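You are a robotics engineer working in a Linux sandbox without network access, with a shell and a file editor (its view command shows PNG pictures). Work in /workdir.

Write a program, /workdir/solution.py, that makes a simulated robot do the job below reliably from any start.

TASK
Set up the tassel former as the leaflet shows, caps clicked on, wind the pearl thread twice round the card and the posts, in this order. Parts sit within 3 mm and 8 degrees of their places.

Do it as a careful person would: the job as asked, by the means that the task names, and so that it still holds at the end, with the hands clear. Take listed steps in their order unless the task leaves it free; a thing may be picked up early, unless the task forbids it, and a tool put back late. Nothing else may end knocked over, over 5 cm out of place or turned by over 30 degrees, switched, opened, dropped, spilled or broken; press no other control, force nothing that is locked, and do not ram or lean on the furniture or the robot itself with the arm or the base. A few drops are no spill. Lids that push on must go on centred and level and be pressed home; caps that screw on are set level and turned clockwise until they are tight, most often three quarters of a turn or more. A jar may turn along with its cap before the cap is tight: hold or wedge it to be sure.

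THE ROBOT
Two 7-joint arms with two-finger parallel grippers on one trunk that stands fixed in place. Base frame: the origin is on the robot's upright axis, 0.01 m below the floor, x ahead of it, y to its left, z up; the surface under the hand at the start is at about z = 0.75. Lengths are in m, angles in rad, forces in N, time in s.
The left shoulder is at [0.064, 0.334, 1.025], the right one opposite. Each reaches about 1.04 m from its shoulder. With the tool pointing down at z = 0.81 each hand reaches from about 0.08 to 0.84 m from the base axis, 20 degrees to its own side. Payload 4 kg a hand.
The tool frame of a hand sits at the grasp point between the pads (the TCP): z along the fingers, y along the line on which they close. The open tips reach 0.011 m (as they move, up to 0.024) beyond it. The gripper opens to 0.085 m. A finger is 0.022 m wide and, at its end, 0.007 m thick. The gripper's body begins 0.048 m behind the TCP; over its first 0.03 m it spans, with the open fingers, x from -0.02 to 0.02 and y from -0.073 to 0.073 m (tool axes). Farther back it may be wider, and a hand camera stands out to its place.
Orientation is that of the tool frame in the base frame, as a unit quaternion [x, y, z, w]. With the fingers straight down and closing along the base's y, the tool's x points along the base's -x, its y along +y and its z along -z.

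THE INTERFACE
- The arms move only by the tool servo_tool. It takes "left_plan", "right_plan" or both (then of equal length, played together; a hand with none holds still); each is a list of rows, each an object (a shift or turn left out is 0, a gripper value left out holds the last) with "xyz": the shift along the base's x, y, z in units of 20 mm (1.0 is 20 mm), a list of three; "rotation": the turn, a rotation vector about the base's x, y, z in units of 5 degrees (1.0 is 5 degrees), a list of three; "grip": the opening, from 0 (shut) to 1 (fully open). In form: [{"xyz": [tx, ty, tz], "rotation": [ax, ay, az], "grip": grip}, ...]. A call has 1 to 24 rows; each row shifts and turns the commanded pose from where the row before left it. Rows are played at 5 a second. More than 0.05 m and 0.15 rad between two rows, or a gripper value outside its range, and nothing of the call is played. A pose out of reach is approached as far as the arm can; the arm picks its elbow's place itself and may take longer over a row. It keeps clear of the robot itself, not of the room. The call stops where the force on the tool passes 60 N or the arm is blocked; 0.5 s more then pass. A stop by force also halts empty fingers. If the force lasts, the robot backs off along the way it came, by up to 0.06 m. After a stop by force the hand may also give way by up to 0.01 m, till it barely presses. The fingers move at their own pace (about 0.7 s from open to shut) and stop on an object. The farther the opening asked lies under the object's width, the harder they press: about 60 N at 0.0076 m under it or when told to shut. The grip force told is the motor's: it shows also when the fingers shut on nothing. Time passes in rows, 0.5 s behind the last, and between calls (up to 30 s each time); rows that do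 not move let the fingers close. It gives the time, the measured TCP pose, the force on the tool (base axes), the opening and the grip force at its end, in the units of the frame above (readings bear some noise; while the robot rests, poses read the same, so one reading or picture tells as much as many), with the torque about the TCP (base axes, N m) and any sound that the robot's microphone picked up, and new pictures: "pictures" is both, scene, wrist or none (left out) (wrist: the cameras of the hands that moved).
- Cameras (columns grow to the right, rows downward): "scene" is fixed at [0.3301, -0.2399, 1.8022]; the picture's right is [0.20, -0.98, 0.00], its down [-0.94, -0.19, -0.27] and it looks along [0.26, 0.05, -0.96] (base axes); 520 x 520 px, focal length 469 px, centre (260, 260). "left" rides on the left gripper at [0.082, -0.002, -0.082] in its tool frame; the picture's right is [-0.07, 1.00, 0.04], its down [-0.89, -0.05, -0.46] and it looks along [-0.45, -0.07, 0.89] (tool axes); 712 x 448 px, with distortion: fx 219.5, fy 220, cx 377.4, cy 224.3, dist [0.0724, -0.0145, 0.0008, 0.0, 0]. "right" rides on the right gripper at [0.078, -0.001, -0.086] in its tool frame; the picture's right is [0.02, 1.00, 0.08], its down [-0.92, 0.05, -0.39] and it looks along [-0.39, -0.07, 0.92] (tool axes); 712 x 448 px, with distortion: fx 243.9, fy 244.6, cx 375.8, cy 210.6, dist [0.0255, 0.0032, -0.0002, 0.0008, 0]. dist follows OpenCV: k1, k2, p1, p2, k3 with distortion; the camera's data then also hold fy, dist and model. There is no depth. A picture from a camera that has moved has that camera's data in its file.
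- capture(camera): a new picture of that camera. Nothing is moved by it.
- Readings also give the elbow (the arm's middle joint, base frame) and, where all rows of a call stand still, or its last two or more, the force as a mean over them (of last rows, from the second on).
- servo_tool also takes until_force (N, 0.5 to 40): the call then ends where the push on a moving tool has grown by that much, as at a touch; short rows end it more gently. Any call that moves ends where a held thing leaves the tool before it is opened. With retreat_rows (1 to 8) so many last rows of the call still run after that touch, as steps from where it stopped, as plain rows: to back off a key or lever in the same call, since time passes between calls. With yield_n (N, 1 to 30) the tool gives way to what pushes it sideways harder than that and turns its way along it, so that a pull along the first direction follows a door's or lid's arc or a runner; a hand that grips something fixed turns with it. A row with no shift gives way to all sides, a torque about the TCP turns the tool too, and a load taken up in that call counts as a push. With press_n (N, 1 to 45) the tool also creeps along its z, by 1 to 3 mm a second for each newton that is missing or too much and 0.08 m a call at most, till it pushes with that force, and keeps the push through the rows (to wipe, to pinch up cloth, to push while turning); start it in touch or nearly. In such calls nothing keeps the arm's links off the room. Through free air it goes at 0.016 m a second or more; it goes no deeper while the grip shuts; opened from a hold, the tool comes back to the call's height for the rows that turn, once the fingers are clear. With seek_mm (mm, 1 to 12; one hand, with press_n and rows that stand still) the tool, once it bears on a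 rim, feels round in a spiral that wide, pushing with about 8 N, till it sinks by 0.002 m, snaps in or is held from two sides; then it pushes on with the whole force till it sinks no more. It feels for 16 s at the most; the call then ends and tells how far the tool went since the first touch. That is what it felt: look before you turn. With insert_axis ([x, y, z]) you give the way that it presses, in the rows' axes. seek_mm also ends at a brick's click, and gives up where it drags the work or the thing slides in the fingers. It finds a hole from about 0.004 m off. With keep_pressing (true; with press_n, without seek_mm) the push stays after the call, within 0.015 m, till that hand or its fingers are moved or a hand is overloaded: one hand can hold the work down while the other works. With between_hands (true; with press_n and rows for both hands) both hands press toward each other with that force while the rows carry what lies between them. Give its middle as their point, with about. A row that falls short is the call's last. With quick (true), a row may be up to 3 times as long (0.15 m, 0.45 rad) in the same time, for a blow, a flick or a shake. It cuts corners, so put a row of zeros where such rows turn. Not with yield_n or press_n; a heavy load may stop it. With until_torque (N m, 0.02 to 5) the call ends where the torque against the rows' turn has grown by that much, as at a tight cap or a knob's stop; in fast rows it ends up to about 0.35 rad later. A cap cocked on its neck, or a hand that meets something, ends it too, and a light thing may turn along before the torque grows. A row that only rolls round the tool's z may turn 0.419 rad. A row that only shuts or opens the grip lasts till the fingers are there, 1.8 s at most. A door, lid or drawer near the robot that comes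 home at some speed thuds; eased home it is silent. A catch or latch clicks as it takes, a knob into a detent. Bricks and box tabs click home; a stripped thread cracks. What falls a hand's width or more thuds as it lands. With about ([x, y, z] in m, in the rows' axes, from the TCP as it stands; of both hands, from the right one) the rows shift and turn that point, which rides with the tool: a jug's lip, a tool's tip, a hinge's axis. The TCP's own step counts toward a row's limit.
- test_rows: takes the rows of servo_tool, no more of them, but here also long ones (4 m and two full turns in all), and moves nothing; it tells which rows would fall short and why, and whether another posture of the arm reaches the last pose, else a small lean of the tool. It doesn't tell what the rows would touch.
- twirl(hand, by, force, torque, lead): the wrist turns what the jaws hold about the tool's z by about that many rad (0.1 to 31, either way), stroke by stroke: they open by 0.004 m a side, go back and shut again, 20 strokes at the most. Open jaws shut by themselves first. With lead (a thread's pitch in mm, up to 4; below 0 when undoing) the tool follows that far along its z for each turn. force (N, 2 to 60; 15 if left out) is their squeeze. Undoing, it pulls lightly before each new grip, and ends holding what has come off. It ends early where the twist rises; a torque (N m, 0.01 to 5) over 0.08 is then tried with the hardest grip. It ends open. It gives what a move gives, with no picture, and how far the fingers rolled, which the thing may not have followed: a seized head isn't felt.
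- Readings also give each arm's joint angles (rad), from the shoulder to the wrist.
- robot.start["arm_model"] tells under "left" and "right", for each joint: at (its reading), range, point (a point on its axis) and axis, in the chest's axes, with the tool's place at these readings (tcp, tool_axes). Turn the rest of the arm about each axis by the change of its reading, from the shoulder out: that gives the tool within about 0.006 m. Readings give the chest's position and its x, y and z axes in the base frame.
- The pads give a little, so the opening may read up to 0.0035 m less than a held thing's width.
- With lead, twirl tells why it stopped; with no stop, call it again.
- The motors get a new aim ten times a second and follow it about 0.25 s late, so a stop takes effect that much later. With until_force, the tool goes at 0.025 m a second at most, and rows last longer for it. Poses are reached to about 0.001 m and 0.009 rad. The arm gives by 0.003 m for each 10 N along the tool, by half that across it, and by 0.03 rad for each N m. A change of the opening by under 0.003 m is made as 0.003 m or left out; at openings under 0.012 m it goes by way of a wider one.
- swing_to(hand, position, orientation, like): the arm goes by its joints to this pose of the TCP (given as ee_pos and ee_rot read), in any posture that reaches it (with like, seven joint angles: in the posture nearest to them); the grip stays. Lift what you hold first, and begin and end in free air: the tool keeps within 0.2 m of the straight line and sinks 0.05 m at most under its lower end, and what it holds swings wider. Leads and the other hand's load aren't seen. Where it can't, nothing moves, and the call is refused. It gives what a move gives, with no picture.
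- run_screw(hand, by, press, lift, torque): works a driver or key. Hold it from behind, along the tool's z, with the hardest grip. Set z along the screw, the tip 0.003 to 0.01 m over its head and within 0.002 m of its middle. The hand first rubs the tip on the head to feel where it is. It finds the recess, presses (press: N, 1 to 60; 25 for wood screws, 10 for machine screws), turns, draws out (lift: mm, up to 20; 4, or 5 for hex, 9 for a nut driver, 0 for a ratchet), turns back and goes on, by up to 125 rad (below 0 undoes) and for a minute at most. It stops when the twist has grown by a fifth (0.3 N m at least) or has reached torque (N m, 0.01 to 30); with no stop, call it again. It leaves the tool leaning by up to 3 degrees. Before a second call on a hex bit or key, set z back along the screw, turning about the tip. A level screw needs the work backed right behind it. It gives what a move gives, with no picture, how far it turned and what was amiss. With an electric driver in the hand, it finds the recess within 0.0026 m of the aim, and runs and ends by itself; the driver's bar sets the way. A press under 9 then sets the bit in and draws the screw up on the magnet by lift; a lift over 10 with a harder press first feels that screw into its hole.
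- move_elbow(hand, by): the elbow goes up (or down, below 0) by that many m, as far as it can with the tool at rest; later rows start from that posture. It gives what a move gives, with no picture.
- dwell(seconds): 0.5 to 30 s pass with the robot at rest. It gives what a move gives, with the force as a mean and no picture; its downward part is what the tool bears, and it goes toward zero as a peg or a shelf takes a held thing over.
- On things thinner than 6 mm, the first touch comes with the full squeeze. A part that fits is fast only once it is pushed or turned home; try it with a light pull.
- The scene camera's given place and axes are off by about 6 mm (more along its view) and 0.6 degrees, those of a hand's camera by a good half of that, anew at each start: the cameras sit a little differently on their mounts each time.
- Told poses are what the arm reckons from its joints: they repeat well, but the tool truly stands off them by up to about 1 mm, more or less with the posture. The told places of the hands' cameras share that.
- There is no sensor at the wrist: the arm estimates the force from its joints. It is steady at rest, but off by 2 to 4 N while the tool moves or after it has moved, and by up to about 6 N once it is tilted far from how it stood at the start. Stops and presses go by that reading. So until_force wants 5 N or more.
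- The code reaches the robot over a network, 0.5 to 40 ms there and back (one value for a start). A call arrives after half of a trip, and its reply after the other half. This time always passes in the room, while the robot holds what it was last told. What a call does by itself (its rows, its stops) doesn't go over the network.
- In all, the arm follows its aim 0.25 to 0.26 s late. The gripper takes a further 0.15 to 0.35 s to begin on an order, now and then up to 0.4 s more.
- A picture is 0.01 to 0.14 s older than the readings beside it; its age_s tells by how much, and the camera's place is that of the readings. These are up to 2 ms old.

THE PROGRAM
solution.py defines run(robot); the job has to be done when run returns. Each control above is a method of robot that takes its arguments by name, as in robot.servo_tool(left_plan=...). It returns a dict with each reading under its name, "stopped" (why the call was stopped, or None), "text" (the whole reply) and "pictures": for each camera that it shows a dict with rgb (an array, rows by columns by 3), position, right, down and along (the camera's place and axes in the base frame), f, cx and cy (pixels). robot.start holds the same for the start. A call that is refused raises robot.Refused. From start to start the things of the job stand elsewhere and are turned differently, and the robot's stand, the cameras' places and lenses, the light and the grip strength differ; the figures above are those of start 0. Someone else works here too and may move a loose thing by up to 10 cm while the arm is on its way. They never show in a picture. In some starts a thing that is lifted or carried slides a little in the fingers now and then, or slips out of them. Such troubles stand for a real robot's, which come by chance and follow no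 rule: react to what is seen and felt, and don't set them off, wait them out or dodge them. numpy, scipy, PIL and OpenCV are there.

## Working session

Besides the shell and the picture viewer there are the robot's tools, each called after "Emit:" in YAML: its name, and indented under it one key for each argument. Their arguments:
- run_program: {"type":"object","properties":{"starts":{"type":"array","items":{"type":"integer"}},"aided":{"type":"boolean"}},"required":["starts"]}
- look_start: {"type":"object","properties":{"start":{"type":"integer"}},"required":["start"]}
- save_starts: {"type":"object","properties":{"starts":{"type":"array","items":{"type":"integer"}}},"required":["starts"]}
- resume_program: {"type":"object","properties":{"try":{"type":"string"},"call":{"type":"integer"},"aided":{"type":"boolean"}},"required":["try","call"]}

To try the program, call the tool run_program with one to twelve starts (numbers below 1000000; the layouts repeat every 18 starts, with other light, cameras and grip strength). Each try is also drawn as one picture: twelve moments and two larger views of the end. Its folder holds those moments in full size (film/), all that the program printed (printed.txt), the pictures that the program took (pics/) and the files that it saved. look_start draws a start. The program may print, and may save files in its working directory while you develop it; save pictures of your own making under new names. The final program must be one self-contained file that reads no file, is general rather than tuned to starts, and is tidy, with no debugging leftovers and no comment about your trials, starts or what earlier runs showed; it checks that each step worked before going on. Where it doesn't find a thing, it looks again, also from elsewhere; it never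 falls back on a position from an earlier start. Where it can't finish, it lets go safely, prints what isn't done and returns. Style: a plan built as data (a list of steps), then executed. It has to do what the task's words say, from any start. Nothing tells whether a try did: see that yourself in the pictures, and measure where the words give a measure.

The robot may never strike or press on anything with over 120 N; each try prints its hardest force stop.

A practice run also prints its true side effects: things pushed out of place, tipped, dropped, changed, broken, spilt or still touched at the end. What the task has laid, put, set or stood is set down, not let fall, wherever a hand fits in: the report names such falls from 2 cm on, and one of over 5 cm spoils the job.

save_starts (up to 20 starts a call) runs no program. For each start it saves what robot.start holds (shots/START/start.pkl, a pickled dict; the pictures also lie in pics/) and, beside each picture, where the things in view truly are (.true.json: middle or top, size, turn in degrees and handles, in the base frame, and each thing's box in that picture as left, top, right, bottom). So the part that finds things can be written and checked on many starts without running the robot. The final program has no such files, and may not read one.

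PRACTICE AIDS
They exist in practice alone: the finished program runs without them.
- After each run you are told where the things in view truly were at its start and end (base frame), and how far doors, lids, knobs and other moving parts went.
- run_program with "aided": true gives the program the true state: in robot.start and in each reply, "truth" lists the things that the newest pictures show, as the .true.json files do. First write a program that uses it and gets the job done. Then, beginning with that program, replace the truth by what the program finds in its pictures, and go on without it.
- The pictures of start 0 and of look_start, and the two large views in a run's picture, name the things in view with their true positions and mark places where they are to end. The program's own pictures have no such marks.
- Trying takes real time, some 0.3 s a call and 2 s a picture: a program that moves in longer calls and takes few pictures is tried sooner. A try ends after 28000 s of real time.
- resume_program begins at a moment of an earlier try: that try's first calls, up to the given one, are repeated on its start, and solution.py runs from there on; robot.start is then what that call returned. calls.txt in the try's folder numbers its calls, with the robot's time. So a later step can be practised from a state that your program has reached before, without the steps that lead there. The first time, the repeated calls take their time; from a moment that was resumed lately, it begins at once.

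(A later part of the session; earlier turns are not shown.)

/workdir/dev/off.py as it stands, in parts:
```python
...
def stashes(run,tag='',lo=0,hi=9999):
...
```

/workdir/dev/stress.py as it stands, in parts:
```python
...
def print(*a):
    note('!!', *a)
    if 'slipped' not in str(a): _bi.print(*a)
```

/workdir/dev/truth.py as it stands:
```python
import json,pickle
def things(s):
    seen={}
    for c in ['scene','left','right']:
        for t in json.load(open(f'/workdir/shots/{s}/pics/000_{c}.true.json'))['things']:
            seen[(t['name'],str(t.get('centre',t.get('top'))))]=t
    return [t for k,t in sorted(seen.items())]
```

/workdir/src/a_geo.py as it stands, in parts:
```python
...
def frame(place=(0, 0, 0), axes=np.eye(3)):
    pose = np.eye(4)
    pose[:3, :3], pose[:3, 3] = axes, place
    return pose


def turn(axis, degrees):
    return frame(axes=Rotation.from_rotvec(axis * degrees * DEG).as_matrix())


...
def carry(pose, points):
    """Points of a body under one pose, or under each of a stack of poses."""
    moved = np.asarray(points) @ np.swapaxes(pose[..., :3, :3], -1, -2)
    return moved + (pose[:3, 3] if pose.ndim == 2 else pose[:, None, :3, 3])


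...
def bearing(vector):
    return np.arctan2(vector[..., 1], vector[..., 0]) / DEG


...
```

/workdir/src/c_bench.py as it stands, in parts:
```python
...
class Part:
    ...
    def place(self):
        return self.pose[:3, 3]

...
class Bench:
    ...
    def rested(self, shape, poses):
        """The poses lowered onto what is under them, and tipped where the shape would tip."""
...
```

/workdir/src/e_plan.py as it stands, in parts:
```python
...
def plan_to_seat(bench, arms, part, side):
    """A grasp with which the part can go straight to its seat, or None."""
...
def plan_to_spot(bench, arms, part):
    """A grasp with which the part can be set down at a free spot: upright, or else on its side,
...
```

```bash
cd /workdir/src && cat d_arm.py; cat ../dev/ed.py; cat ../dev/stress.py; cat ../dev/t90.py
```

```text
# ---------------------------------------------------------------- the arms

WRIST_TO_TCP, UPPER_ARM, FOREARM, STRETCH = 0.3095, 0.421, 0.3144, 0.7275
# How far the elbow may stand out to the side, in degrees about the line from shoulder to wrist.
SWIVELS = np.arange(10, 105, 0.5)
# The joint angles that are used: clear of the joints' ends, and of a straight shoulder, elbow or wrist.
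JOINT_RANGES = np.array([(-2.8, 2.8), (0.25, 2), (-2.8, 2.8), (0.28, 2.42), (-0.7, 2.75), (0.55, 1.92), (-2.85, 2.85)])
FULLY_OPEN = 0.085


class Trouble(Exception):
    """Something did not go as planned; the step may be tried again."""


def attitude(heading, lean, roll=0):
    """Tool axes with the fingers leaning from straight down toward a heading, the camera on top."""
    angles = np.stack(np.broadcast_arrays(heading, roll, np.negative(lean)), -1)
    return Rotation.from_euler("ZXY", angles, degrees=True).as_matrix() * [1, -1, -1]


class Arm:
    """One arm with its gripper and camera, and the part that it holds."""

    def __init__(self, robot, reading, name):
        self.robot, self.reading, self.name = robot, reading, name
        self.side, self.offset = 1 if name == "left" else -1, np.zeros(3)
        upright, level = reading["arm_model"][name]["point"][:2]
        self.shoulder = reading["chest position"] + np.r_[upright[:2], level[2]] @ reading["chest axes"]
        picture = reading["pictures"][name]
        self.camera, self.eye = Camera(picture), carry(inv(self.pose), picture["position"])
        self.other = self.part = self.hold = self.width = self.origin = None
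        self.clicked = False

    def call(self, control, **arguments):
        try:
            reply = getattr(self.robot, control)(**arguments)
        except self.robot.Refused as refusal:
            raise Trouble(f"{control} was refused: {refusal}") from None
        self.reading.update(reply)
        self.clicked |= any(sound in str(reply.get("heard")) for sound in ("snap", "click"))
        return reply

    def correct(self, offset):
        """From now on, take the arm to stand off its told place by this much."""
        self.offset, self.shoulder = self.offset + offset, self.shoulder + offset

    def read(self, what):
        return np.array(self.reading[f"{self.name}_{what}"], float)

    @property
    def pose(self):
        return frame(self.read("ee_pos") + self.offset, Rotation.from_quat(self.read("ee_rot")).as_matrix())

    @property
    def gap(self):
        return float(self.read("finger_gap"))

    @property
    def holding(self):
        return self.part is not None and self.gap > max(0.4 * self.width, self.width - 0.0033)

    def boxes(self, gap=None):
        return gripper_boxes(self.gap if gap is None else gap, self.eye)

    def placed(self, pose=None):
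        return [((self.pose if pose is None else pose) @ local, half) for local, half in self.boxes()]

    def angles(self, poses):
        """Heading, lean and roll, with the heading in the range that this wrist can turn through."""
        euler = Rotation.from_matrix(poses[..., :3, :3] * [1, -1, -1]).as_euler("ZXY", degrees=True)
        middle = -70 * self.side
        return np.stack([wrap(euler[..., 0] - middle) + middle, -euler[..., 2], euler[..., 1]], -1)

    def postures(self, poses, swivels):
        """The joint angles and the elbow's place for each tool pose and each swivel."""
        wrist = (poses[:, :3, 3] - WRIST_TO_TCP * poses[:, :3, 2] - self.shoulder)[:, None]
        reach = np.clip(norm(wrist, axis=-1, keepdims=True), 0.2, UPPER_ARM + FOREARM - 1e-4)
        line, out = unit(wrist), unit(np.cross(Z, wrist))
        along = (UPPER_ARM ** 2 - FOREARM ** 2 + reach ** 2) / (2 * reach)
        swivels = np.reshape(swivels, (-1, 1)) * DEG
        across = np.cross(line, out) * np.cos(swivels) + self.side * out * np.sin(swivels)
        elbow = along * line + np.sqrt(UPPER_ARM ** 2 - along ** 2) * across
        hinge = np.cross(across, line)
        upper, fore = (np.stack([np.cross(hinge, link), hinge, link], -1)
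                       for link in (unit(elbow), unit(reach * line - elbow)))
        hand = np.swapaxes(fore, -1, -2) @ poses[:, None, :3, :3] * [-1, -1, 1]

        def ball(axes, first_sign):
            return [first_sign * np.arctan2(axes[..., 1, 2], axes[..., 0, 2]), np.arccos(axes[..., 2, 2].clip(-1, 1)),
                    self.side * np.arctan2(axes[..., 2, 1], -axes[..., 2, 0])]

        bend = np.arccos((upper[..., 2] * fore[..., 2]).sum(-1))
        return np.stack(ball(upper, -self.side) + [bend] + ball(hand, self.side), -1), self.shoulder + elbow

    @property
    def swivel(self):
        return SWIVELS[norm(self.postures(self.pose[None], SWIVELS)[1][0] - self.read("elbow"), axis=1).argmin()]

    def eased(self, poses, hold=None, part=None):
        """The poses, leaned by a few degrees about the held part's foot where the arm is too short for them."""
        hold, part = (hold, part) if part else (self.hold, self.part)
        pivots = (poses @ hold)[:, :3, 3] + part.shape.skin[:, 2].min() * Z if part else poses[:, :3, 3]
        home, back = self.shoulder - pivots, poses[:, :3, 3] - WRIST_TO_TCP * poses[:, :3, 2] - pivots
        a, b = norm(home, axis=1), norm(back, axis=1)
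        now, widest = np.arccos(np.clip([(home * back).sum(1), (a * a + b * b - STRETCH ** 2) / 2] / a / b, -1, 1))
        turns = unit(np.cross(back, home)) * np.clip(now - widest, 0, 4.5 * DEG)[:, None]
        levers = poses[:, :3, 3] - pivots
        return nudged(poses, np.c_[Rotation.from_rotvec(turns).apply(levers) - levers, turns])

    def comfort(self, poses, swivels):
        """For each tool pose and each swivel, the least margin to any limit and how awkward it is."""
        joints, elbow = self.postures(poses, swivels)
        wound = (-self.side * self.angles(poses)[:, :1] - 70) * DEG
        joints[..., 6] = wound + wrap(joints[..., 6] - wound, 2 * np.pi)
        wrist = (poses[:, :3, 3] - WRIST_TO_TCP * poses[:, :3, 2])[:, None] + 0 * elbow
        over_table = [elbow[..., 2] - WORK_HEIGHT - 0.16, wrist[..., 2] - WORK_HEIGHT - 0.1]
        under_shelf = [np.maximum(1.28 - joint[..., 2], 0.5 - joint[..., 0]) for joint in (elbow, wrist)]
        margins = np.concatenate([joints - JOINT_RANGES[:, 0], JOINT_RANGES[:, 1] - joints,
                                  8 * np.stack(over_table + under_shelf + [wrist[..., 0] - 0.18], -1)], -1)
        return margins.min(-1), (np.maximum(1 - margins / 0.45, 0) ** 2).sum(-1) + ((swivels - 55) / 80) ** 2

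    def strain(self, poses, slack=0.0):
        """How awkward each tool pose is for this arm (inf: out of reach)."""
        margin, cost = self.comfort(poses, np.arange(20, 100, 15))
        heading = self.angles(poses)[:, 0] * -self.side
        fine = (margin > -slack) & (np.abs(heading[:, None] - 70) < 165)
        return np.where(fine, cost, np.inf).min(1) + ((heading - 30) / 150) ** 2

    def prepare(self, poses, may_move=True):
        """Move the elbow so that the arm gets as far along the poses as it can; tells how far to go.

        On its way the arm takes the postures that change its joints least, so the elbow drifts.
        """
        poses = np.array(poses)
        (joints, elbows), (margin, cost) = self.postures(poses, SWIVELS), self.comfort(poses, SWIVELS)
        now = SWIVELS.searchsorted(self.swivel)
        fine = margin > min(-0.08, margin[0, now] - 0.02)
        fine[1:, [0, -1]] = False
        track = [[now] + [start for start in range(10, len(SWIVELS), 15)
                          if may_move and fine[0, min(start, now):max(start, now) + 1].all()]]
        for before, after in zip(joints, joints[1:]):
            track.append(norm(after - before[track[-1], None], axis=-1).argmin(1))
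        visited = np.arange(len(poses))[:, None], np.array(track)
        counts = fine[visited].cumprod(0).sum(0) - 1
        bother = (visited[1][0] != now) * (0.3 if len(poses) > 8 else 10)
        best = np.lexsort((cost[visited].mean(0) / 2 + cost[visited][-1] + bother, -counts))[0]
        if counts[best] < 1:
            raise Trouble(f"the {self.name} arm has no posture for its way")
        if best:
            by = elbows[0, track[0][best], 2] - self.read("elbow")[2]
            self.call("move_elbow", hand=self.name, by=float(np.clip(by, -0.4, 0.4)))
            return len(poses) if self.twisted else self.prepare(poses, may_move=False)
        return counts[0] if counts[0] == len(poses) - 1 else max(1, 2 * counts[0] // 3)

    def aimed(self, eye, heading, lean):
        """The tool pose that puts the camera at this place."""
        axes = attitude(heading, lean)
        return frame(eye - axes @ self.eye, axes)

    def between(self, start, end, step, at_least=0):
        """Poses from start to end, close enough together to be rows."""
        a, b = self.angles(start), self.angles(end)
        count = int(max(norm(end[:3, 3] - start[:3, 3]) / step, norm(b - a) / 7, at_least)) + 1
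        return [frame(place, attitude(*angles)) for place, angles in
                zip(np.linspace(start[:3, 3], end[:3, 3], count + 1)[1:], np.linspace(a, b, count + 1)[1:])]

    def move(self, legs, gap=None, **options):
        """Go through legs of (pose, step). Tells whether the tool touched something on the way."""
        way, poses = [self.pose], [self.pose]
        for pose, step in legs:
            way += list(self.eased(np.array(self.between(way[-1], pose, step))))
        # A joint that is hurried lags, and the others make up for it, which throws the elbow off.
        haste = np.abs(wrap(np.diff(self.postures(np.array(way), [55, self.swivel])[0], axis=0) / DEG)).max((1, 2)) / 9
        for pose, count in zip(way[1:], haste):
            poses += self.between(poses[-1], pose, 0.045, min(count, 3))
        grip = {} if gap is None else {"grip": gap / FULLY_OPEN}
        while len(poses) > 1:
            count = 24 if options or len(poses) < 7 or self.twisted else min(24, self.prepare(poses))
            rows = [{"xyz": ((b - a)[:3, 3] / 0.02).tolist(),
                     "rotation": (Rotation.from_matrix((b @ inv(a))[:3, :3]).as_rotvec() / DEG / 5).tolist(), **grip}
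                    for a, b in zip(poses[:count], poses[1:])]
            reply, poses = self.call("servo_tool", **{f"{self.name}_plan": rows}, **options), poses[count:]
            if self.part is not None and not self.holding:
                raise Trouble(f"the {self.part.kind} slipped out of the fingers")
            if reply["stopped"] or any("out of reach" in key for key in reply):
                if "until_force" in options:
                    return True
                raise Trouble(f"the {self.name} arm did not get where it should")
        return False

    def go(self, pose, step=0.02, **options):
        return self.move([(pose, step)], **options)

    def grip(self, gap):
        self.call("servo_tool", **{f"{self.name}_plan": [{"grip": float(np.clip(gap / FULLY_OPEN, 0, 1))}]})

    def swing(self, pose):
        self.call("swing_to", hand=self.name, position=pose[:3, 3].tolist(),
                  orientation=Rotation.from_matrix(pose[:3, :3]).as_quat().tolist(),
                  like=self.postures(pose[None], 55)[0][0, 0].tolist())

    @property
    def twisted(self):
        """Whether the arm is in none of the postures that are planned with."""
        return norm(self.postures(self.pose[None], SWIVELS)[0][0] - self.read("joint angles"), axis=1).min() > 1

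    def look(self):
        picture = self.call("capture", camera=self.name)["pictures"][self.name]
        picture = dict(picture, position=picture["position"] + self.offset)
        return View(self.camera, picture, self.placed() + self.other.placed(), self.pose, self.gap)
def sub(f,*pairs):
    f='/workdir/src/'+f; s=open(f).read()
    for a,b in zip(pairs[::2],pairs[1::2]):
        assert s.count(a)==1,(s.count(a),a)
        s=s.replace(a,b)
    open(f,'w').write(s)
def between(f,a,b,new):
    f='/workdir/src/'+f; s=open(f).read(); assert s.count(a)==1,(s.count(a),a); i=s.index(a); j=s.index(b,i+1) if b else len(s)
    open(f,'w').write(s[:i]+new+s[j:])

_call = Arm.call
_KINDS = dict(post=1, collar=1, cap=1, bead=0.6, card=0)
def _call2(arm, control, **kw):
    rows, part = kw.get(arm.name + '_plan'), arm.part
    if rows and part and 'until_force' not in kw and 'xyz' in rows[0] and arm.holding:
        b = _S['job'].bench; rng = _S.setdefault('rng', np.random.default_rng(int(1e7 * b.scale)))
        key = (part.kind, sum(p.kind == part.kind and p.seat is not None for p in b.parts), part.kind == 'bead' and arm.name)
        total = 1.4 if key[2] == 'right' else dict(post=0.05).get(part.kind, 0.13) + norm((part.place - b.stand[:3, 3])[:2])
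        left = _S.setdefault('left', {})
        left.setdefault(key, rng.uniform(0.03, total) if rng.random() < _KINDS[part.kind] else np.inf)
        for i, row in enumerate(rows):
            left[key] -= norm(row['xyz']) * 0.02
            if left[key] < 0:
                left[key] = np.inf
                _call(arm, control, **{arm.name + '_plan': rows[:i] + [dict(r, grip=min(1, (arm.width + 0.012) / FULLY_OPEN)) for r in rows[i:i + 3]]})
                _call(arm, control, **{arm.name + '_plan': [{'grip': min(1, (arm.width + 0.02) / FULLY_OPEN)}]})
                note('TEST: fingers opened on purpose', part.kind, carry(inv(b.stand), arm.pose[:3, 3]) / MM)
                return _call(arm, control, **{arm.name + '_plan': [{'grip': max(arm.width - 0.005, 0) / FULLY_OPEN}]})
    return _call(arm, control, **kw)
Arm.call = _call2
def print(*a):
    note('!!', *a)
    if 'slipped' not in str(a): _bi.print(*a)
from off import *
for run in ('039_200','039_203'):
    s,job,V,part=next(stashes(run,'noway')); arm=getattr(job,s['more']['arm']); goal=s['more']['goal']; b=job.bench
    print(run,arm.pose[:3,3],arm.angles(arm.pose),goal[:3,3],arm.angles(goal),arm.part and arm.hold[:3,3])
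    for p in (arm.pose,goal): print(arm.strain(arm.eased(np.array([raised(p,h) for h in np.arange(0,.2,.02)])),0.04))
    for h in (.1,.15,.2):
        w=np.array(arm.between(raised(arm.pose,h),raised(goal,max(0,arm.pose[2,3]+h-goal[2,3])),0.03)); car=arm.boxes()+arm.part.shape.placed(arm.hold)
        print(h,arm.strain(arm.eased(w),0.06),clearance(w,car,b.obstacles(arm.part))*1000)
s,job,V,part=list(stashes('039_207','plan cap',480,520))[-1]; b=job.bench
print(part.place,part.pose[:3,2],b.free_spots(part))
for arm in job.arms: print([(round(g.cost,1),arm.angles(g.pick).round(),round(g.end_lean)) for g in grasps(b,arm,part,0,0.002)][:5])
```

```bash
cd /workdir/dev && cat off.py t70.py mc.sh; cat mock.py | head -120; python3 t90.py
```

```text
# offline helpers
import sys,pickle,glob,time
SRC=sorted(glob.glob('/workdir/src/[a-z]_*.py'))
exec(compile(''.join(open(f).read() for f in SRC),'all','exec'))
np.set_printoptions(precision=2,suppress=True,linewidth=200)
def load(run):
    L=pickle.load(open(f'/workdir/runs/{run}/log.pkl','rb')); return L
def mkview(d,cams):
    c=cams.get(d['cam']) or cams.setdefault(d['cam'],Camera(d))
    if d['cam']=='scene': v=View(c,d)
    else:
        T=frame(d['p'],d['R']); v=View(c,d,[(T@p,h) for p,h in gripper_boxes(d['gap'],carry(inv(T),d['position']))],T,d['gap'])
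    v.d=d; return v
def true(d,name): return [t for t in d['truth'] if name in t['name'] and 'centre' in t]
def tpose(t,foot=False):
    p=np.array(t['centre'],float)
    if foot: p[2]=t['foot_top_z'][0]
    return frame(p)@turn(Z,wrap(t['yaw']-90,180))
def draw(v,items,centre=None,hw=None,N=320,mask=False,gamma=0.7):
    im=(255*(np.clip(v.rgb-BLACK,0,255)/255.)**gamma).astype(np.uint8)
    if mask: im[cv2.resize(v.depth,im.shape[1::-1],interpolation=0)<8,2]=160
    if centre is None: k=1;o=np.zeros(2)
    else:
        c=carry(inv(v.pose),centre); r=hw*v.camera.focal[0]/max(c[2],0.02); k=N/2/r; o=v.camera.project(c)[0]-r
        im=cv2.warpAffine(im,np.array([[k,0,-o[0]*k],[0,k,-o[1]*k]]),(N,N),flags=cv2.INTER_CUBIC)
    im=np.ascontiguousarray(im)
    for sh,T in items:
        px,n,l=outline(v,sh,(inv(v.pose)@T)[None])
        for (a,b),w in zip((px[0]-o)*k,l[0]):
            if w>0: cv2.line(im,tuple(((a*.8+b*.2)*16).astype(int)),tuple(((a*.2+b*.8)*16).astype(int)),(0,255,255),1,cv2.LINE_AA,4)
    return im
def sheet(ims,c,out='/workdir/v/a.png'):
    ims=list(ims)+[ims[0]*0]*(-len(ims)%c)
    cv2.imwrite(out,np.vstack([np.hstack(ims[i:i+c]) for i in range(0,len(ims),c)])[...,::-1])
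def label(im,s): cv2.putText(im,s,(2,12),0,0.42,(255,255,0)); return im
RUNS=['008_start%d'%i for i in (0,1,4,5,6,7,8,68)]
def setup(run):
    """cameras calibrated from the true places"""
    L=load(run);cams={}
    V=[mkview(d,cams) for d in L if d['tag']=='calib']; d=V[4].d
    tb=true(d,'board')[0]; s=tb['size'][0]/0.48; S=tpose(true(d,'stand')[0],True); B=tpose(tb); B[2,3]=S[2,3]
    sh=make_shapes(s); PAD=pad_shape()
    F=[mkview(x,cams) for x in [d for d in L if d['tag']=='calib'][:1]+[d for d in L if d['tag']=='fingers'][2:]]
    for v in V: v.expect(None)
    for FF,re in (([],(8,6,4,3,2)),(F,(6,4,3,2,1.5))):
        parts=lambda x:(nudged(cams['right'].mount,x[:6]),nudged(B,[x[6],x[7],x[8],0,0,x[9]]),nudged(S,[x[10],x[11],x[8],0,0,x[12]]))
        def layout(x):
            m,b,st=parts(x); k=np.diag([1+x[13]]*3+[1])
            return [(v,sh[n],inv(v.told@m)@T@k) for v in V for n,T in (('board',b),('stand',st))]+[(v,PAD,inv(v.told@m)@v.tool@np.diag([1,k,1,1])@frame([0,v.gap/2,tip_reach(v.gap)])) for v in FF for k in (1,-1)]
        x=settle(layout,[.004]*3+[.007]*3+[.01,.01,.01,.03,.01,.01,.03,.02],re)
        cams['right'].mount,B,S=parts(x)
    info=(cams['right'].mount[:3,3]*1000,(S-tpose(true(d,'stand')[0],True))[:3,3]*1000,round(x[13]*100,2))
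    return L,cams,s,sh,B,S,info
def bench_of(run):
    L=load(run);cams={}
    sv=mkview([d for d in L if d['tag']=='survey'][1],cams)
    b=Bench.discover(sv)
    V=[sv]+[mkview(d,cams) for d in L if d['tag']=='calib']
    F=[mkview(x,cams) for x in [d for d in L if d['tag']=='calib'][:1]+[d for d in L if d['tag']=='fingers'][2:]]
    b.calibrate(V,F,False); b.lf=b.find_leaflet(V[:6])
    return L,cams,b,V
def err(part,tr):
    key=dict(post='grooved',card='lamin').get(part.kind,part.kind)
    ts=[t for t in tr if key in t['name'] and 'centre' in t]
    if not ts: return 'no truth'
    t=min(ts,key=lambda t:norm(part.place-t['centre']))
    return f"{(part.place+(part.kind=="post")*.0043*part.pose[:3,2]-t["centre"])*1000} yaw {wrap(bearing(part.pose[:3,1])-t['yaw'],180):.1f} tilt {angle(part.pose[:3,2],Z):.0f}/{t['tilt']}"
import os
def rdir(run): return '/workdir/runs/%s_start%s'%tuple(run.split('_'))
_NAMES = dict(post='grooved post', collar='post collar', card='laminate former card', cap='red post cap', bead='teal end bead', reel='reel holder', stand='winding stand', board='maroon winding board')
def pic(run,R,n,c): return sorted(glob.glob('%s/pics/*_%s.png'%(rdir(run),c)),key=lambda f:int(f.split('/')[-1].split('_')[0]))[sum(c in x[2]['pictures'] for x in R[:n])]
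def reply(run,R,n):
    r=dict(R[n][2]); r['pictures']={c:dict(p,rgb=cv2.imread(pic(run,R,n,c))[...,::-1].copy()) for c,p in r['pictures'].items()}; return r
class Fake:
    class Refused(Exception): pass
    class End(BaseException): pass
    def __init__(s,run,stop=9999):
        s.run,s.n,s.stop=run,0,stop; s.R=pickle.load(open(rdir(run)+'/rec.pkl','rb')); s.start=reply(run,s.R,0)
    def __getattr__(s,name):
        def f(**kw):
            s.n+=1
            if s.n>s.stop or s.R[s.n][0]!=name: raise s.End((s.n,name))
            return reply(s.run,s.R,s.n)
        return f
def note(*a,**k): pass
show=stash=versus=note
def stashes(run,tag='',lo=0,hi=9999):
    fk=Fake(run); job=Job(fk)
    for s in pickle.load(open(rdir(run)+'/stash.pkl','rb')):
        if tag not in s['tag'] or not lo<=s['n']<=hi: continue
        b=job.bench=Bench(s['bench']['board'],s['bench']['stand'],s['bench']['scale']); vars(b).update(s['bench']); vars(job).update(s['job'])
        for d in s['parts']:
            p=Part(d['kind'],b.shapes[d['kind']],d['pose']); vars(p).update(d); b.parts.append(p)
        for n in range(s['n']+1): job.right.reading.update({k:v for k,v in fk.R[n][2].items() if k!='pictures'})
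        for a in job.arms:
            d=s['arms'][a.name]; vars(a.camera).update(d['cam']); a.hold,a.width=d['hold'],d['width']; a.part=None if d['part'] is None else b.parts[d['part']]
        V=[]
        for d in s['views']:
            v=View(getattr(job,d['name']).camera,reply(run,fk.R,d['n'])['pictures'][d['name']],d['robot_boxes'],d['tool'],d['gap']); v.told=d['told']; v.n=d['n']; V.append(v)
        yield s,job,V,None if s['part'] is None else b.parts[s['part']]
def vs(s,kind,pose):
    n,ts=s['truth'][_NAMES[kind]]; p=pose[:3,3]+(kind=='post')*0.0043*pose[:3,2]; t=min(ts,key=lambda t:norm(p-t['centre'])); c=np.array(t['centre'])
    if kind in('stand','reel'): c[2]=t['foot_top_z'][0]
    return np.r_[(p-c)*1000,wrap(bearing(pose[:3,1])-t['yaw'],180)*(kind not in('cap','bead','reel')),angle(pose[:3,2],Z),t['tilt']]

def angle(a, b):
    return np.arccos(np.clip(unit(a) @ unit(b), -1, 1)) / DEG
# Monte Carlo: chains of plans, with pushes; zone trench|near|any
from off import *
kind=sys.argv[1]; N=int(sys.argv[2]); zone=sys.argv[3]; rng=np.random.default_rng(5); tot=[0,0,0]
def settle_(b,part,pose):
    z=pose[:3,2]
    if kind=='bead': R=turn(Z,70)@turn(Y,90)
    elif abs(z[2])>.8: R=turn(Z,bearing(pose[:3,0]))@turn(X,180*(z[2]<0))
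    else: R=turn(Z,bearing(z))@turn(Y,90)@turn(Z,90*(abs(pose[2,1])>.7))
    return b.rested(part.shape,(frame(pose[:3,3])@R)[None])[0]
for run in sys.argv[4:]:
  for s,job,V,part in list(stashes(run,'plan '+kind))[-1:]:
    b=job.bench; res=[]; bad=[]; t0=time.time()
    plan=(lambda: cheapest(grasps(b,job.right,part,0,0))) if kind=='bead' else (lambda: plan_to_seat(b,job.arms,part,1))
    for _ in range(3000):
        if len(res)>=N: break
        x0,x1,y0,y1=dict(stand=(-85,100,-110,130),holders=(-30,110,-230,-110),trench=(125,185,-230,150),near=(-80,115,-230,110),any=(-260,160,-350,330))[zone]
        loc=np.r_[rng.uniform(x0,x1),rng.uniform(y0,y1),0]
        be=rng.uniform(0,360); tilt=rng.choice(dict(cap=[0,90,90,160,180],collar=[90,0,0]).get(kind,[90]))
        part.pose=b.rested(part.shape,(frame(carry(b.board,loc*b.k))@turn(Z,be)@turn(Y,tilt)@turn(Z,90*(rng.random()<.3)))[None])[0]; part.misses=0; part.laid=False
        if clearance(part.pose[None],part.shape.boxes,[x for q in b.parts if q is not part for x in q.boxes]+b.leaflet)[0]<0: continue
        if zone in('stand','holders'):
            sol=[x for x in b.solids(part) if (x[0][2,3]+x[1][2]>carry(part.pose,part.shape.skin)[:,2].min()+0.004)]
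            if clearance(part.pose[None],part.shape.boxes,sol)[0]<-0.001 or part.place[2]>b.board[2,3]+0.03: continue
            d=turn(Z,rng.uniform(0,360))[:3,0]; P=np.array([frame(d*t)@part.pose for t in np.arange(0,0.03,0.001)]); c=clearance(P,part.shape.boxes,sol)
            if (c<0.0005).any(): part.pose=settle_(b,part,P[(c<0.0005).argmax()])
            elif rng.random()<.6: continue
            loc=carry(inv(b.stand if zone=='stand' else b.board),part.place)/b.k
        first_=np.r_[loc[:2],be,angle(part.pose[:3,2],Z)].astype(int).tolist(); chain=[]
        for laid in range(7):
            g=direct=plan()
            if not direct or not (part.laid or part.upright): g=cheapest(filter(None,[direct,plan_to_spot(b,job.arms,part)]))
            if g is None:
                try: p=plan_push(b,job.arms,part)
                except Trouble: p=None
                if not p: chain.append('X'); break
                part.misses+=1
                sh=p[2]-(p[3] if len(p)>3 else .02)*unit(p[2]); chain.append('P%.0f@%.0f'%(norm(sh)*100,bearing(sh)))
                part.pose=settle_(b,part,frame(sh)@part.pose); continue
            chain.append('%s%.0f'%(g.arm.name[0],g.cost))
            if g is direct: break
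            part.pose=settle_(b,part,g.put@inv(g.pick)@part.pose); part.laid=True; part.misses=0
        else: chain.append('X')
        res.append('-'.join(chain)); tot[2 if 'X' in chain else 1 if 'P' in res[-1] else 0]+=1
        if 'X' in chain: bad.append((first_,res[-1],(carry(inv(b.board),part.place)/b.k).astype(int).tolist()))
    print(run,b.stand[:2,3],'%.0fs'%(time.time()-t0),' '.join(r for r in res if 'X' not in r and r.count('-')>1),'\n  BAD',bad,flush=True)
print(kind,zone,'plain/push/fail',tot)
#!/bin/bash
# mc.sh tag kind N zone
python3 t70.py $2 $3 $4 035_3006 035_3004 021_132 > /tmp/mc_$1_$2_$4.txt 2>&1
# kinematics-only rehearsal on the true layouts
from off import *
import off,kin
from truth import things
G=vars(off)
class Mock:
    class Refused(Exception): pass
    def __init__(s,start):
        s.start=pickle.load(open(f'/workdir/shots/{start}/start.pkl','rb')); s.q={h:np.array(s.start[h+'_joint angles']) for h in('left','right')}; s.gap=dict(left=.085,right=.085)
        s.n=s.elbows=0; s.low=9; s.rows=0; s.near=9; s.bad=[]; s.dq=[]
    def out(s,**k):
        s.n+=1; r=dict(stopped=None,pictures={},**k)
        for h,q in s.q.items():
            p,R,P,A=kin.fk(h,q); r.update({h+'_ee_pos':p,h+'_ee_rot':Rotation.from_matrix(R).as_quat(),h+'_elbow':P[3],h+'_joint angles':q,h+'_finger_gap':s.gap[h],h+'_ft_force':np.zeros(3)})
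        return r
    def line(s,h):
        p,R,P,A=kin.fk(h,s.q[h]); return np.r_[np.linspace(P[3],P[5],8),np.linspace(P[5],p-.06*R[:,2],8)]
    def swing_to(s,hand,position,orientation,like):
        s.q[hand],e=kin.ik(hand,position,Rotation.from_quat(orientation).as_matrix(),55,like); return s.out()
    def move_elbow(s,hand,by):
        s.elbows+=1; q=s.q[hand]; p,R,P,A=kin.fk(hand,q); z=P[3,2]+by; sw=kin.swivel(hand,q)
        for i in range(60):
            _,_,P,A=kin.fk(hand,q)
            if abs(P[3,2]-z)<.002: break
            t,Q,P,A=kin.fk(hand,q); J=np.r_[np.cross(A,t-P).T,A.T]; N=np.linalg.svd(J)[2][-1]; dz=np.cross(A[:3],P[3]-P[:3])[:,2]@N[:3]
            q=q+N*np.clip((z-P[3,2])/dz,-.08,.08); q=s.track(hand,q,p,R)
        s.q[hand]=q; return s.out()
    def track(s,h,q,p,R):
        for _ in range(2):
            t,Q,P,A=kin.fk(h,q); J=np.r_[np.cross(A,t-P).T,A.T]; e=np.r_[p-t,Rotation.from_matrix(R@Q.T).as_rotvec()]
            q=q+J.T@np.linalg.solve(J@J.T+1e-5*np.eye(6),e)
        s.low=min(s.low,P[3,2]); return q
    def servo_tool(s,left_plan=None,right_plan=None,until_force=None):
        h='left' if left_plan else 'right'; rows=left_plan or right_plan; q=s.q[h]; p,R,_,_=kin.fk(h,q); s.rows+=len(rows)
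        if until_force==40: return s.out(heard='snap')
        for r in rows:
            if 'grip' in r:
                if 'xyz' in r or r['grip']*.085>s.gap[h]: s.gap[h]=r['grip']*.085
                elif r['grip']>0: s.gap[h]=r['grip']*.085+.004
                elif s.gap[h]<.017: s.gap[h]=.002
            if 'xyz' not in r: continue
            p=p+np.array(r['xyz'])*.02; R=Rotation.from_rotvec(np.radians(np.array(r['rotation'])*5)).as_matrix()@R
            assert norm(r['xyz'])<2.5 and norm(r['rotation'])*5*DEG<.15
            q0=q; q=s.q[h]=s.track(h,q,p,R); s.dq.append(np.abs(q-q0).max())
        s.near=min(s.near,norm(s.line('left')[:,None]-s.line('right'),axis=-1).min())
        if (np.abs(q)>[3.05,2.19,3.05,2.53,3.05,2.04,3.05]).any() or q[5]<0.1 or q[3]<0.1: s.bad.append((s.n,h,q))
        return s.out()
def rehearse(s,change=None,verbose=False):
    d={'truth':things(s)+things((s+18)%36)}
    S=tpose(true(d,'stand')[0],True); tb=true(d,'board')[0]; B=tpose(tb); B[2,3]=S[2,3]; b=Bench(B,S,tb['size'][0]/.48)
    t=true(d,'leaf'); b.leaflet=leaflet_shape().placed((tpose(t[0],True)@frame([-0.0965,0,0]) if t else B@frame([0.16,0,-0.01]))@turn(Y,-55))[:1]; b.last=[]
    for k,n in (('post','grooved'),('collar','collar'),('card','lamin'),('cap','cap'),('bead','bead')):
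        for t in true(d,n) or [dict(centre=[.85,.38,S[2,3]],yaw=0,tilt=90)]*(k=='bead'):
            same=[p for p in b.parts if p.kind==k]
            if any(norm(p.place[:2]-t['centre'][:2])<.02 for p in same) or len(same)>=2-(k in('card','bead')): continue
            b.parts.append(Part(k,b.shapes[k],b.rested(b.shapes[k],(tpose(t)@turn(Y,t['tilt']*(k in ROUND)))[None])[0] if k in('collar','cap','bead') else tpose(t)@frame(-Z*.0043*(k=='post'))))
    if change: change(b)
    G.update(support=lambda v,s,p:np.ones(len(p)),refine=lambda v,s,p,*a:p,climb=lambda v,s,p,*a,**k:p[0],note=(lambda *a:print(*a) if a[0] in os.environ.get('N',' plan,==,watch').split(',') else 0) if verbose else note)
    nop=lambda *a,**k:None
    Bench.discover=classmethod(lambda c,v:b); Bench.find_leaflet=lambda *a:True; Bench.calibrate=Bench.prepare=Bench.search=Job.register=Job.measure_hold=nop
    allp=list(b.parts); Bench.fit=lambda self,v,sh,place,post:(1,(lambda p:self.rested(sh,p.pose[None])[0] if p.kind in ROUND else p.pose)(min(allp,key=lambda p:norm(p.place-place))))
    Bench.gap_is_open=lambda *a:False; Bench.strands=lambda *a:2
    def look(a):
        if verbose==2: print('  look',a.name,carry(a.pose,a.eye)-b.stand[:3,3],a.angles(a.pose),a.read('joint angles'))
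        return 1
    Arm.look=look
    m=Mock(s); t0=time.time(); run(m); print(s,'calls',m.n,'elbows',m.elbows,'rows',m.rows,'low elbow %.2f near %.2f'%(m.low,m.near),m.bad[:2],'dq',np.sort(m.dq)[-3:],round(time.time()-t0),flush=True)
if __name__=='__main__':
    for s in sys.argv[1:]: rehearse(int(s),verbose=int(os.environ.get('V',0)))
039_200 [ 0.71 -0.12  0.8 ] [-97.52  54.93   1.35] [ 0.63 -0.07  0.9 ] [ 78.97 -34.8    0.  ] [0.02 0.   0.05]
[0.37 0.35 0.34 0.34 0.35 0.37 0.4  0.46 0.53 0.65]
[0.53 0.53 0.53 0.53 0.55 0.77 1.25  inf  inf  inf]
0.1 [0.18 0.26 0.28 0.25 0.19 0.14 0.08 0.03 0.02 0.01 0.   0.01 0.03 0.24 0.91 1.08 1.12 1.19  inf  inf  inf  inf 1.74 1.4  1.43 1.2  0.54 0.47 0.53] [59.76 58.33 53.95 50.47 48.26 46.22 44.35 42.6  41.15 41.   41.3  38.31 35.39 32.56 32.38 32.71 32.84 35.97 32.8  32.84 30.2  21.83 16.98 16.54 16.43 16.64 17.17 17.99 19.11]
0.15 [0.17 0.18 0.22 0.19 0.16 0.09 0.04 0.03 0.01 0.02 0.05 0.12 0.36 1.08 1.33 1.39  inf  inf  inf  inf  inf  inf  inf  inf 1.53 1.54 0.88 0.5  0.53] [75.49 77.26 77.49 76.5  74.51 72.5  70.82 67.96 64.67 60.95 60.17 58.6  57.52 57.81 59.08 59.5  59.69 58.72 57.55 56.23 54.78 53.82 52.6  50.99 49.01 46.72 44.19 41.51 38.78]
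0.2 [0.22 0.14 0.13 0.12 0.13 0.22 0.36 0.55 0.76 1.   1.25  inf  inf  inf  inf  inf  inf  inf  inf  inf  inf  inf  inf  inf  inf 2.44 2.25 1.13 0.77] [100.   100.   100.   100.   100.   100.   100.   100.   100.   100.   100.   100.   100.    95.84  93.45  91.85  89.95  86.79  83.34  79.67  75.8   71.76  67.56  63.2   58.94  54.5   49.56  44.28
  38.87]
039_203 [ 0.78 -0.15  0.81] [-61.76  39.89  -5.12] [ 0.67 -0.17  0.91] [-197.25  -43.01    0.  ] [0.02 0.   0.05]
[0.28 0.25 0.24 0.25 0.29 0.36 0.48 0.66 0.97 0.98]
[1.25 1.25 1.25 1.25 1.25 1.31 1.51 1.51 1.51 1.51]
0.1 [0.99  inf  inf  inf  inf  inf  inf  inf  inf  inf  inf  inf  inf  inf  inf  inf  inf 1.79 1.7  1.03 1.08 1.16 1.25] [83.97 86.56 77.86 67.36 59.17 46.85 34.84 23.09 11.62 12.88 15.25 17.36 22.17 23.04 21.02 19.4  18.18 17.38 16.99 17.02 17.47 18.33 19.57]
0.15 [0.99  inf  inf  inf  inf  inf  inf  inf  inf  inf  inf  inf  inf  inf  inf  inf  inf  inf 1.86 1.18 1.08 1.16 1.25] [100.    91.98  81.98  71.16  61.51  48.25  34.84  23.09  13.47  12.88  15.25  17.36  22.17  27.05  31.74  36.03  39.72  42.62  44.56  45.44  45.14  43.62  40.82]
0.2 [ inf  inf  inf  inf  inf  inf  inf  inf  inf  inf  inf  inf  inf  inf  inf  inf  inf  inf 2.7  2.47 1.54 1.37 1.3 ] [100.   100.   100.   100.    84.49  63.12  51.39  45.91  45.6   46.62  46.    44.08  44.29  44.7   44.94  45.02  46.59  48.36  48.04  47.48  46.64  45.32  40.86]
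[ 0.46 -0.44  0.74] [ 0.5   0.86 -0.09] [[ 0.46 -0.44  0.73]
 [ 0.46 -0.4   0.73]
 [ 0.46 -0.36  0.73]
 [ 0.46 -0.32  0.73]
 [ 0.46 -0.28  0.73]
 [ 0.45 -0.24  0.73]
 [ 0.45 -0.2   0.73]
 [ 0.45 -0.16  0.73]
 [ 0.45 -0.12  0.73]
 [ 0.45 -0.08  0.73]
 [ 0.45 -0.05  0.73]
 [ 0.42 -0.44  0.73]
 [ 0.42 -0.4   0.73]
 [ 0.42 -0.36  0.73]
 [ 0.42 -0.32  0.73]
 [ 0.42 -0.28  0.73]
 [ 0.42 -0.24  0.73]
 [ 0.41 -0.2   0.73]
 [ 0.41 -0.16  0.73]
 [ 0.41 -0.13  0.73]
 [ 0.41 -0.09  0.73]
 [ 0.41 -0.05  0.73]
 [ 0.56 -0.1   0.74]
 [ 0.56 -0.07  0.74]
 [ 0.59 -0.1   0.74]
 [ 0.59 -0.07  0.74]
 [ 0.62 -0.1   0.74]
 [ 0.62 -0.07  0.74]
 [ 0.65 -0.1   0.74]
 [ 0.65 -0.07  0.74]
 [ 0.68 -0.1   0.74]
 [ 0.68 -0.07  0.74]]
[(np.float64(2.4), array([ 60., -20.,   0.]), 75), (np.float64(2.6), array([ 60., -25.,   0.]), 70), (np.float64(2.9), array([ 60., -20.,   0.]), 75), (np.float64(3.1), array([ 60., -25.,   0.]), 70)]
[]
```

```bash
cd /workdir/src && sed -n 150,278p a_geo.py
```

```text
            self.area = np.r_[self.area, [area] * len(points)]

    def block(self, middle, half, step, patch=None):
        self.solid(middle, half, patch)
        middle, half = np.array(middle, float), np.array(half, float)
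        for up in (Z, -Z):
            self.ring(middle + up * half, half[:2], up, 1, step)
        for a, b in itertools.product((X, -X), (Y, -Y)):
            self.edge(middle + (a + b - Z) * half, middle + (a + b + Z) * half, a, b, step)

    def turned(self, profile, sectors):
        """A body of revolution from (radius, height) pairs, bottom to top."""
        around = np.arange(sectors) * 2 * np.pi / sectors
        mesh = np.array([[[r * np.cos(t), r * np.sin(t), z] for t in around] for r, z in profile])
        beside = np.roll(mesh, -1, 1)
        area = np.cross(beside[:-1] - mesh[1:], beside[1:] - mesh[:-1]) / 2
        face = unit(area)
        for i, j in np.ndindex(face.shape[:2]):
            if i:
                self.edge(mesh[i, j], beside[i, j], face[i - 1, j], face[i, j], np.inf, True)
            if profile[i][1] != profile[i + 1][1]:
                self.edge(mesh[i, j], mesh[i + 1, j], face[i, j - 1], face[i, j], np.inf, True)
        middles = (mesh[1:] + mesh[:-1] + beside[1:] + beside[:-1]) / 4
        self.skin = np.r_[self.skin, middles.reshape(-1, 3) * self.k]
        self.area = np.r_[self.area, area.reshape(-1, 3)]

    def hollow(self, middle, face, around):
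        """A hole or groove, which looks darker than the points around it."""
        self.hollows.append((np.array([middle, *(middle + np.array(around))]) * self.k, face))

    def placed(self, pose):
        return [(pose @ local, half) for local, half in self.boxes]


SOCKET_Y = 29.8
POST_HOLDERS = ((70, -134.7), (70, -199.4))
CARD_HOLDER = (-3, -168)
STUDS = ((-80, -130.5), (-80, -194.5))


def make_shapes(scale):
    """The things of the job. Each has z up and its long level axis along y when in its place."""
    colours = dict(board=None, felt=None, stand="green", post="wood", pin="wood", collar="wood", card="wood",
                   cap="red", bead="teal")
    shapes = {name: Shape(scale, colour) for name, colour in colours.items()}
    board, felt, stand, post, pin, collar, card, cap, bead = shapes.values()
    board.block((0, 0, -5.7), (119.5, 239.6, 4.7), 25)
    for shape in (board, felt):
        shape.ring(0.4 * Z, (112.5, 232.4), Z, 0, 25)
    for x, y in POST_HOLDERS:
        board.solid((x, y, 9), (12.5, 14.5, 9))
    board.solid((*CARD_HOLDER, 9), (6.5, 29.5, 9))
    for x, y in STUDS:
        board.solid((x, y, 0), (2, 2, 8))
    stand.solid((0, 0, 7.5), (49.3, 68.9, 7), 20)
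    stand.ring(14.4 * Z, (49.9, 69.8), Z, 1, 14)
    stand.ring(0.7 * Z, (49.3, 68.9), -Z, 1, 14)
    for y in (SOCKET_Y, -SOCKET_Y):
        stand.solid((0, y, 25.4), (12.4, 14.4, 10.4))
        stand.ring(y * Y + 35.8 * Z, (13, 15.2), Z, 1, 14)
        stand.ring(y * Y + 15.1 * Z, (12.4, 14.4), -Z, 1, 14)
    stand.smooth[:] = True
    post.block((0, 0, 0), (7, 9, 56), 14, 9)
    pin.solid((0, 0, 0), (7, 9, 56))
    for shape in (post, pin):
        shape.turned([(3, 56), (3, 60), (3, 63), (2, 65), (0, 66)], 6)
        shape.solid((0, 0, 60.5), (2, 2, 4.5))
    for face, z in itertools.product((Y, -Y), (-25, 10, 48)):
        post.hollow(9 * face + z * Z, face, [4.3 * X, -4.3 * X])
    for up in (Z, -Z):
        collar.ring(6 * up, (16.6, 18.6), up, 1, 12)
        collar.ring(4.5 * up, (7.6, 9.6), up, -1, 12)
    for a, b in itertools.product((X, -X), (Y, -Y)):
        collar.edge(16.6 * a + 18.6 * b - 6 * Z, 16.6 * a + 18.6 * b + 6 * Z, a, b, 12)
    for sign in (-1, 1):
        collar.solid((0, sign * 14.1, 0), (16.6, 4.5, 6), 9)
        collar.solid((sign * 12.1, 0, 0), (4.5, 9.6, 6), 9)
    card.block((0, 0, 0), (1, 24, 40), 12, 12)
    cap.turned([(0, -9), (11.4, -9), (12.1, -4), (11.7, 1), (9.4, 7.5), (0, 9.2)], 16)
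    cap.hollow(-9 * Z, -Z, [[7 * np.cos(t), 7 * np.sin(t), 0] for t in range(6)])
    cap.solid((0, 0, 0), (10.5, 10.5, 9))
    bead.turned([(0, -7.5), (5, -7.5), (8.6, -3), (8.6, 3), (5, 7.5), (0, 7.5)], 12)
    bead.solid((0, 0, 0), (7.5, 7.5, 7.5))
    return shapes


def tip_reach(gap):
    """How far the fingertips stand beyond the TCP at this opening."""
    return np.sqrt(0.0575 ** 2 - (gap / 2 - 0.0055) ** 2) - 0.0332


def leaflet_shape():
    """The leaflet with its dark panel, from the middle of its lower edge; x runs up the sheet."""
    leaflet = Shape(1, "green")
    leaflet.solid((163, 0, -8), (163, 210, 8))
    leaflet.solid((64.5, -130.5, 0), (48.5, 70.5, 0.1), 14)
    leaflet.ring(np.array([64.5, -130.5, 0]), (48.5, 70.5), Z, 0, 20)
    return leaflet


def pad_shape():
    """The clean edges of a finger pad, from the middle of its inner face's tip."""
    pad = Shape(1, trust=4)
    for a, b, step in (((-7, 0.2, 0.9), (7, 0.2, 0.9), 4), ((-11, 0.2, -5), (-11, 0.2, -25), 4),
                       ((10, 1.2, -1.2), (10, 5.7, -1.2), 1.5)):
        pad.edge(np.array(a), np.array(b), X, -X, step)
    return pad


def gripper_boxes(gap, camera):
    """The gripper at this opening, with its camera and wrist, as boxes in the tool frame."""
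    tip, boxes = tip_reach(gap), []
    for side in (-1, 1):
        def link(a, b, width, thickness):
            a, b = np.array([0, side * a[0], a[1]]), np.array([0, side * b[0], b[1]])
            along = unit(b - a)
            axes = np.c_[X, np.cross(along, X), along]
            boxes.append((frame((a + b) / 2, axes), np.array([width, thickness, norm(b - a) / 2])))
        y = gap / 2
        link((y + 0.00375, tip), (y + 0.00375, tip - 0.0375), 0.011, 0.00375)
        link((y + 0.006, tip - 0.008), (y + 0.011, tip - 0.04), 0.008, 0.005)
        link((y + 0.003, tip - 0.042), (y + 0.032, tip - 0.052), 0.0135, 0.009)
        link((y + 0.007, tip - 0.042), (0.0127, -0.078), 0.0195, 0.007)
        link((y + 0.0255, tip - 0.051), (0.055 + 0.3 * y, -0.085), 0.0135, 0.007)
    body = [((0, 0, -0.063), (0.02, 0.02, 0.015)), ((0, 0, -0.112), (0.038, 0.045, 0.039)),
            ((-0.046, 0, -0.098), (0.012, 0.018, 0.021))]
    wrist = [((0, 0, -0.24), (0.047, 0.047, 0.09)), ((0.058, 0, -0.157), (0.02, 0.047, 0.016))]
    bracket = [(camera + [0.004, 0, -0.014], (0.022, 0.021, 0.022)), ((0.052, 0, -0.11), (0.014, 0.01, 0.012))]
    return boxes + [(frame(middle), np.array(half)) for middle, half in body + wrist + bracket]
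```

```bash
cd /workdir/dev && cat > t91.py <<'EOF'
# where, and with its top which way, can a lying part be uprighted?
from off import *
kind=sys.argv[1]
for run in sys.argv[2:]:
    s,job,V,part=list(stashes(run,'plan '+kind))[-1]; b=job.bench
    print(run,b.board[:3,3],bearing(b.board[:3,0]))
    print('      ',' '.join('%4d'%t for t in range(-160,181,20)))
    for y in (-200,-120,-40,40,120,200):
        row=[]
        for t in range(-160,181,20):
            part.pose=b.rested(part.shape,(frame(carry(b.board,np.array([-195,y,0])*b.k))@turn(Z,t)@turn(Y,90))[None])[0]; part.laid=True; part.misses=0
            g=plan_to_seat(b,job.arms,part,1) if kind!='cap' else None
            if not g:
                g=plan_to_spot(b,job.arms,part)
            row.append('   .' if not g or g.cost>20 else '%s%3.0f'%(g.arm.name[0],g.cost))
        print('%5.2f '%part.place[1],' '.join(row),flush=True)
EOF
(timeout 550 python3 t91.py cap 039_207 > /tmp/o1.txt &  timeout 550 python3 t91.py collar 039_207 > /tmp/o2.txt; wait); cat /tmp/o1.txt /tmp/o2.txt
```

```text
039_207 [ 0.63 -0.24  0.74] 1.6399069078724424
       -160 -140 -120 -100  -80  -60  -40  -20    0   20   40   60   80  100  120  140  160  180
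-0.44  r  6 r  6    .    . r  5 r  5 r  4 r  4 r  4 r  4 r  4 r  4 r  4 r  5 l  5 l  4 l  5    .
-0.36     . r  7 r  5    . r  5 r  4 r  4 r  4 r  4 r  4 r  4 r  4 r  4 r  4 l  5 l  4 l  5 l  5
-0.28  l  5    . r  6 r  4 r  4 r  4 r  4 r  4 r  4 r  4 r  4 r  4 r  4 r  4 r  5 l  4 l  5 l  5
-0.20  l  5 l  5 l  5 r  5 r  4 r  4 r  4 r  4 r  4 r  4 r  4 r  4 r  4 r  4 r  4 l  4 l  5 l  5
-0.12  l  5 l  5 l  4 l  4 r  4 r  4 r  4 l  4 l  4 l  4 r  4 r  4 r  4 r  4 r  5 l  5 l  5 l  5
-0.05  l  5 l  5 l  4 l  4 l  4 l  4 l  4 l  4 l  4 l  4 l  4 l  4 r  4 r  4 r  5 r  5 l  5 l  5
039_207 [ 0.63 -0.24  0.74] 1.6039545251542526
       -160 -140 -120 -100  -80  -60  -40  -20    0   20   40   60   80  100  120  140  160  180
-0.44  r  4 r  4 r  4 r  4 r  4 r  4 r  4 r  4 r  4 r  4 r  4 r  4 r  4 r  4 r  4 r  4 r  4 r  4
-0.36  r  3 r  3 r  4 r  4 r  4 r  4 r  4 r  4 r  4 r  3 r  3 r  4 r  4 r  4 r  4 r  4 r  4 r  4
-0.28  r  3 r  3 r  3 r  4 r  4 r  4 r  4 r  4 r  3 r  3 r  3 r  3 r  4 r  4 r  4 r  4 r  4 r  3
-0.20  r  3 r  3 r  3 r  4 r  4 r  4 r  4 r  4 r  4 r  3 r  3 r  3 r  4 r  4 r  4 r  4 r  4 r  4
-0.12  l  3 r  3 r  3 r  4 r  4 r  4 r  4 r  4 l  3 l  3 r  3 r  3 r  4 r  4 r  4 r  4 r  4 l  3
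-0.05  l  3 l  3 r  4 l  3 l  3 l  4 l  3 l  3 l  3 l  3 l  3 r  4 l  3 l  3 l  4 l  3 l  3 l  3
```

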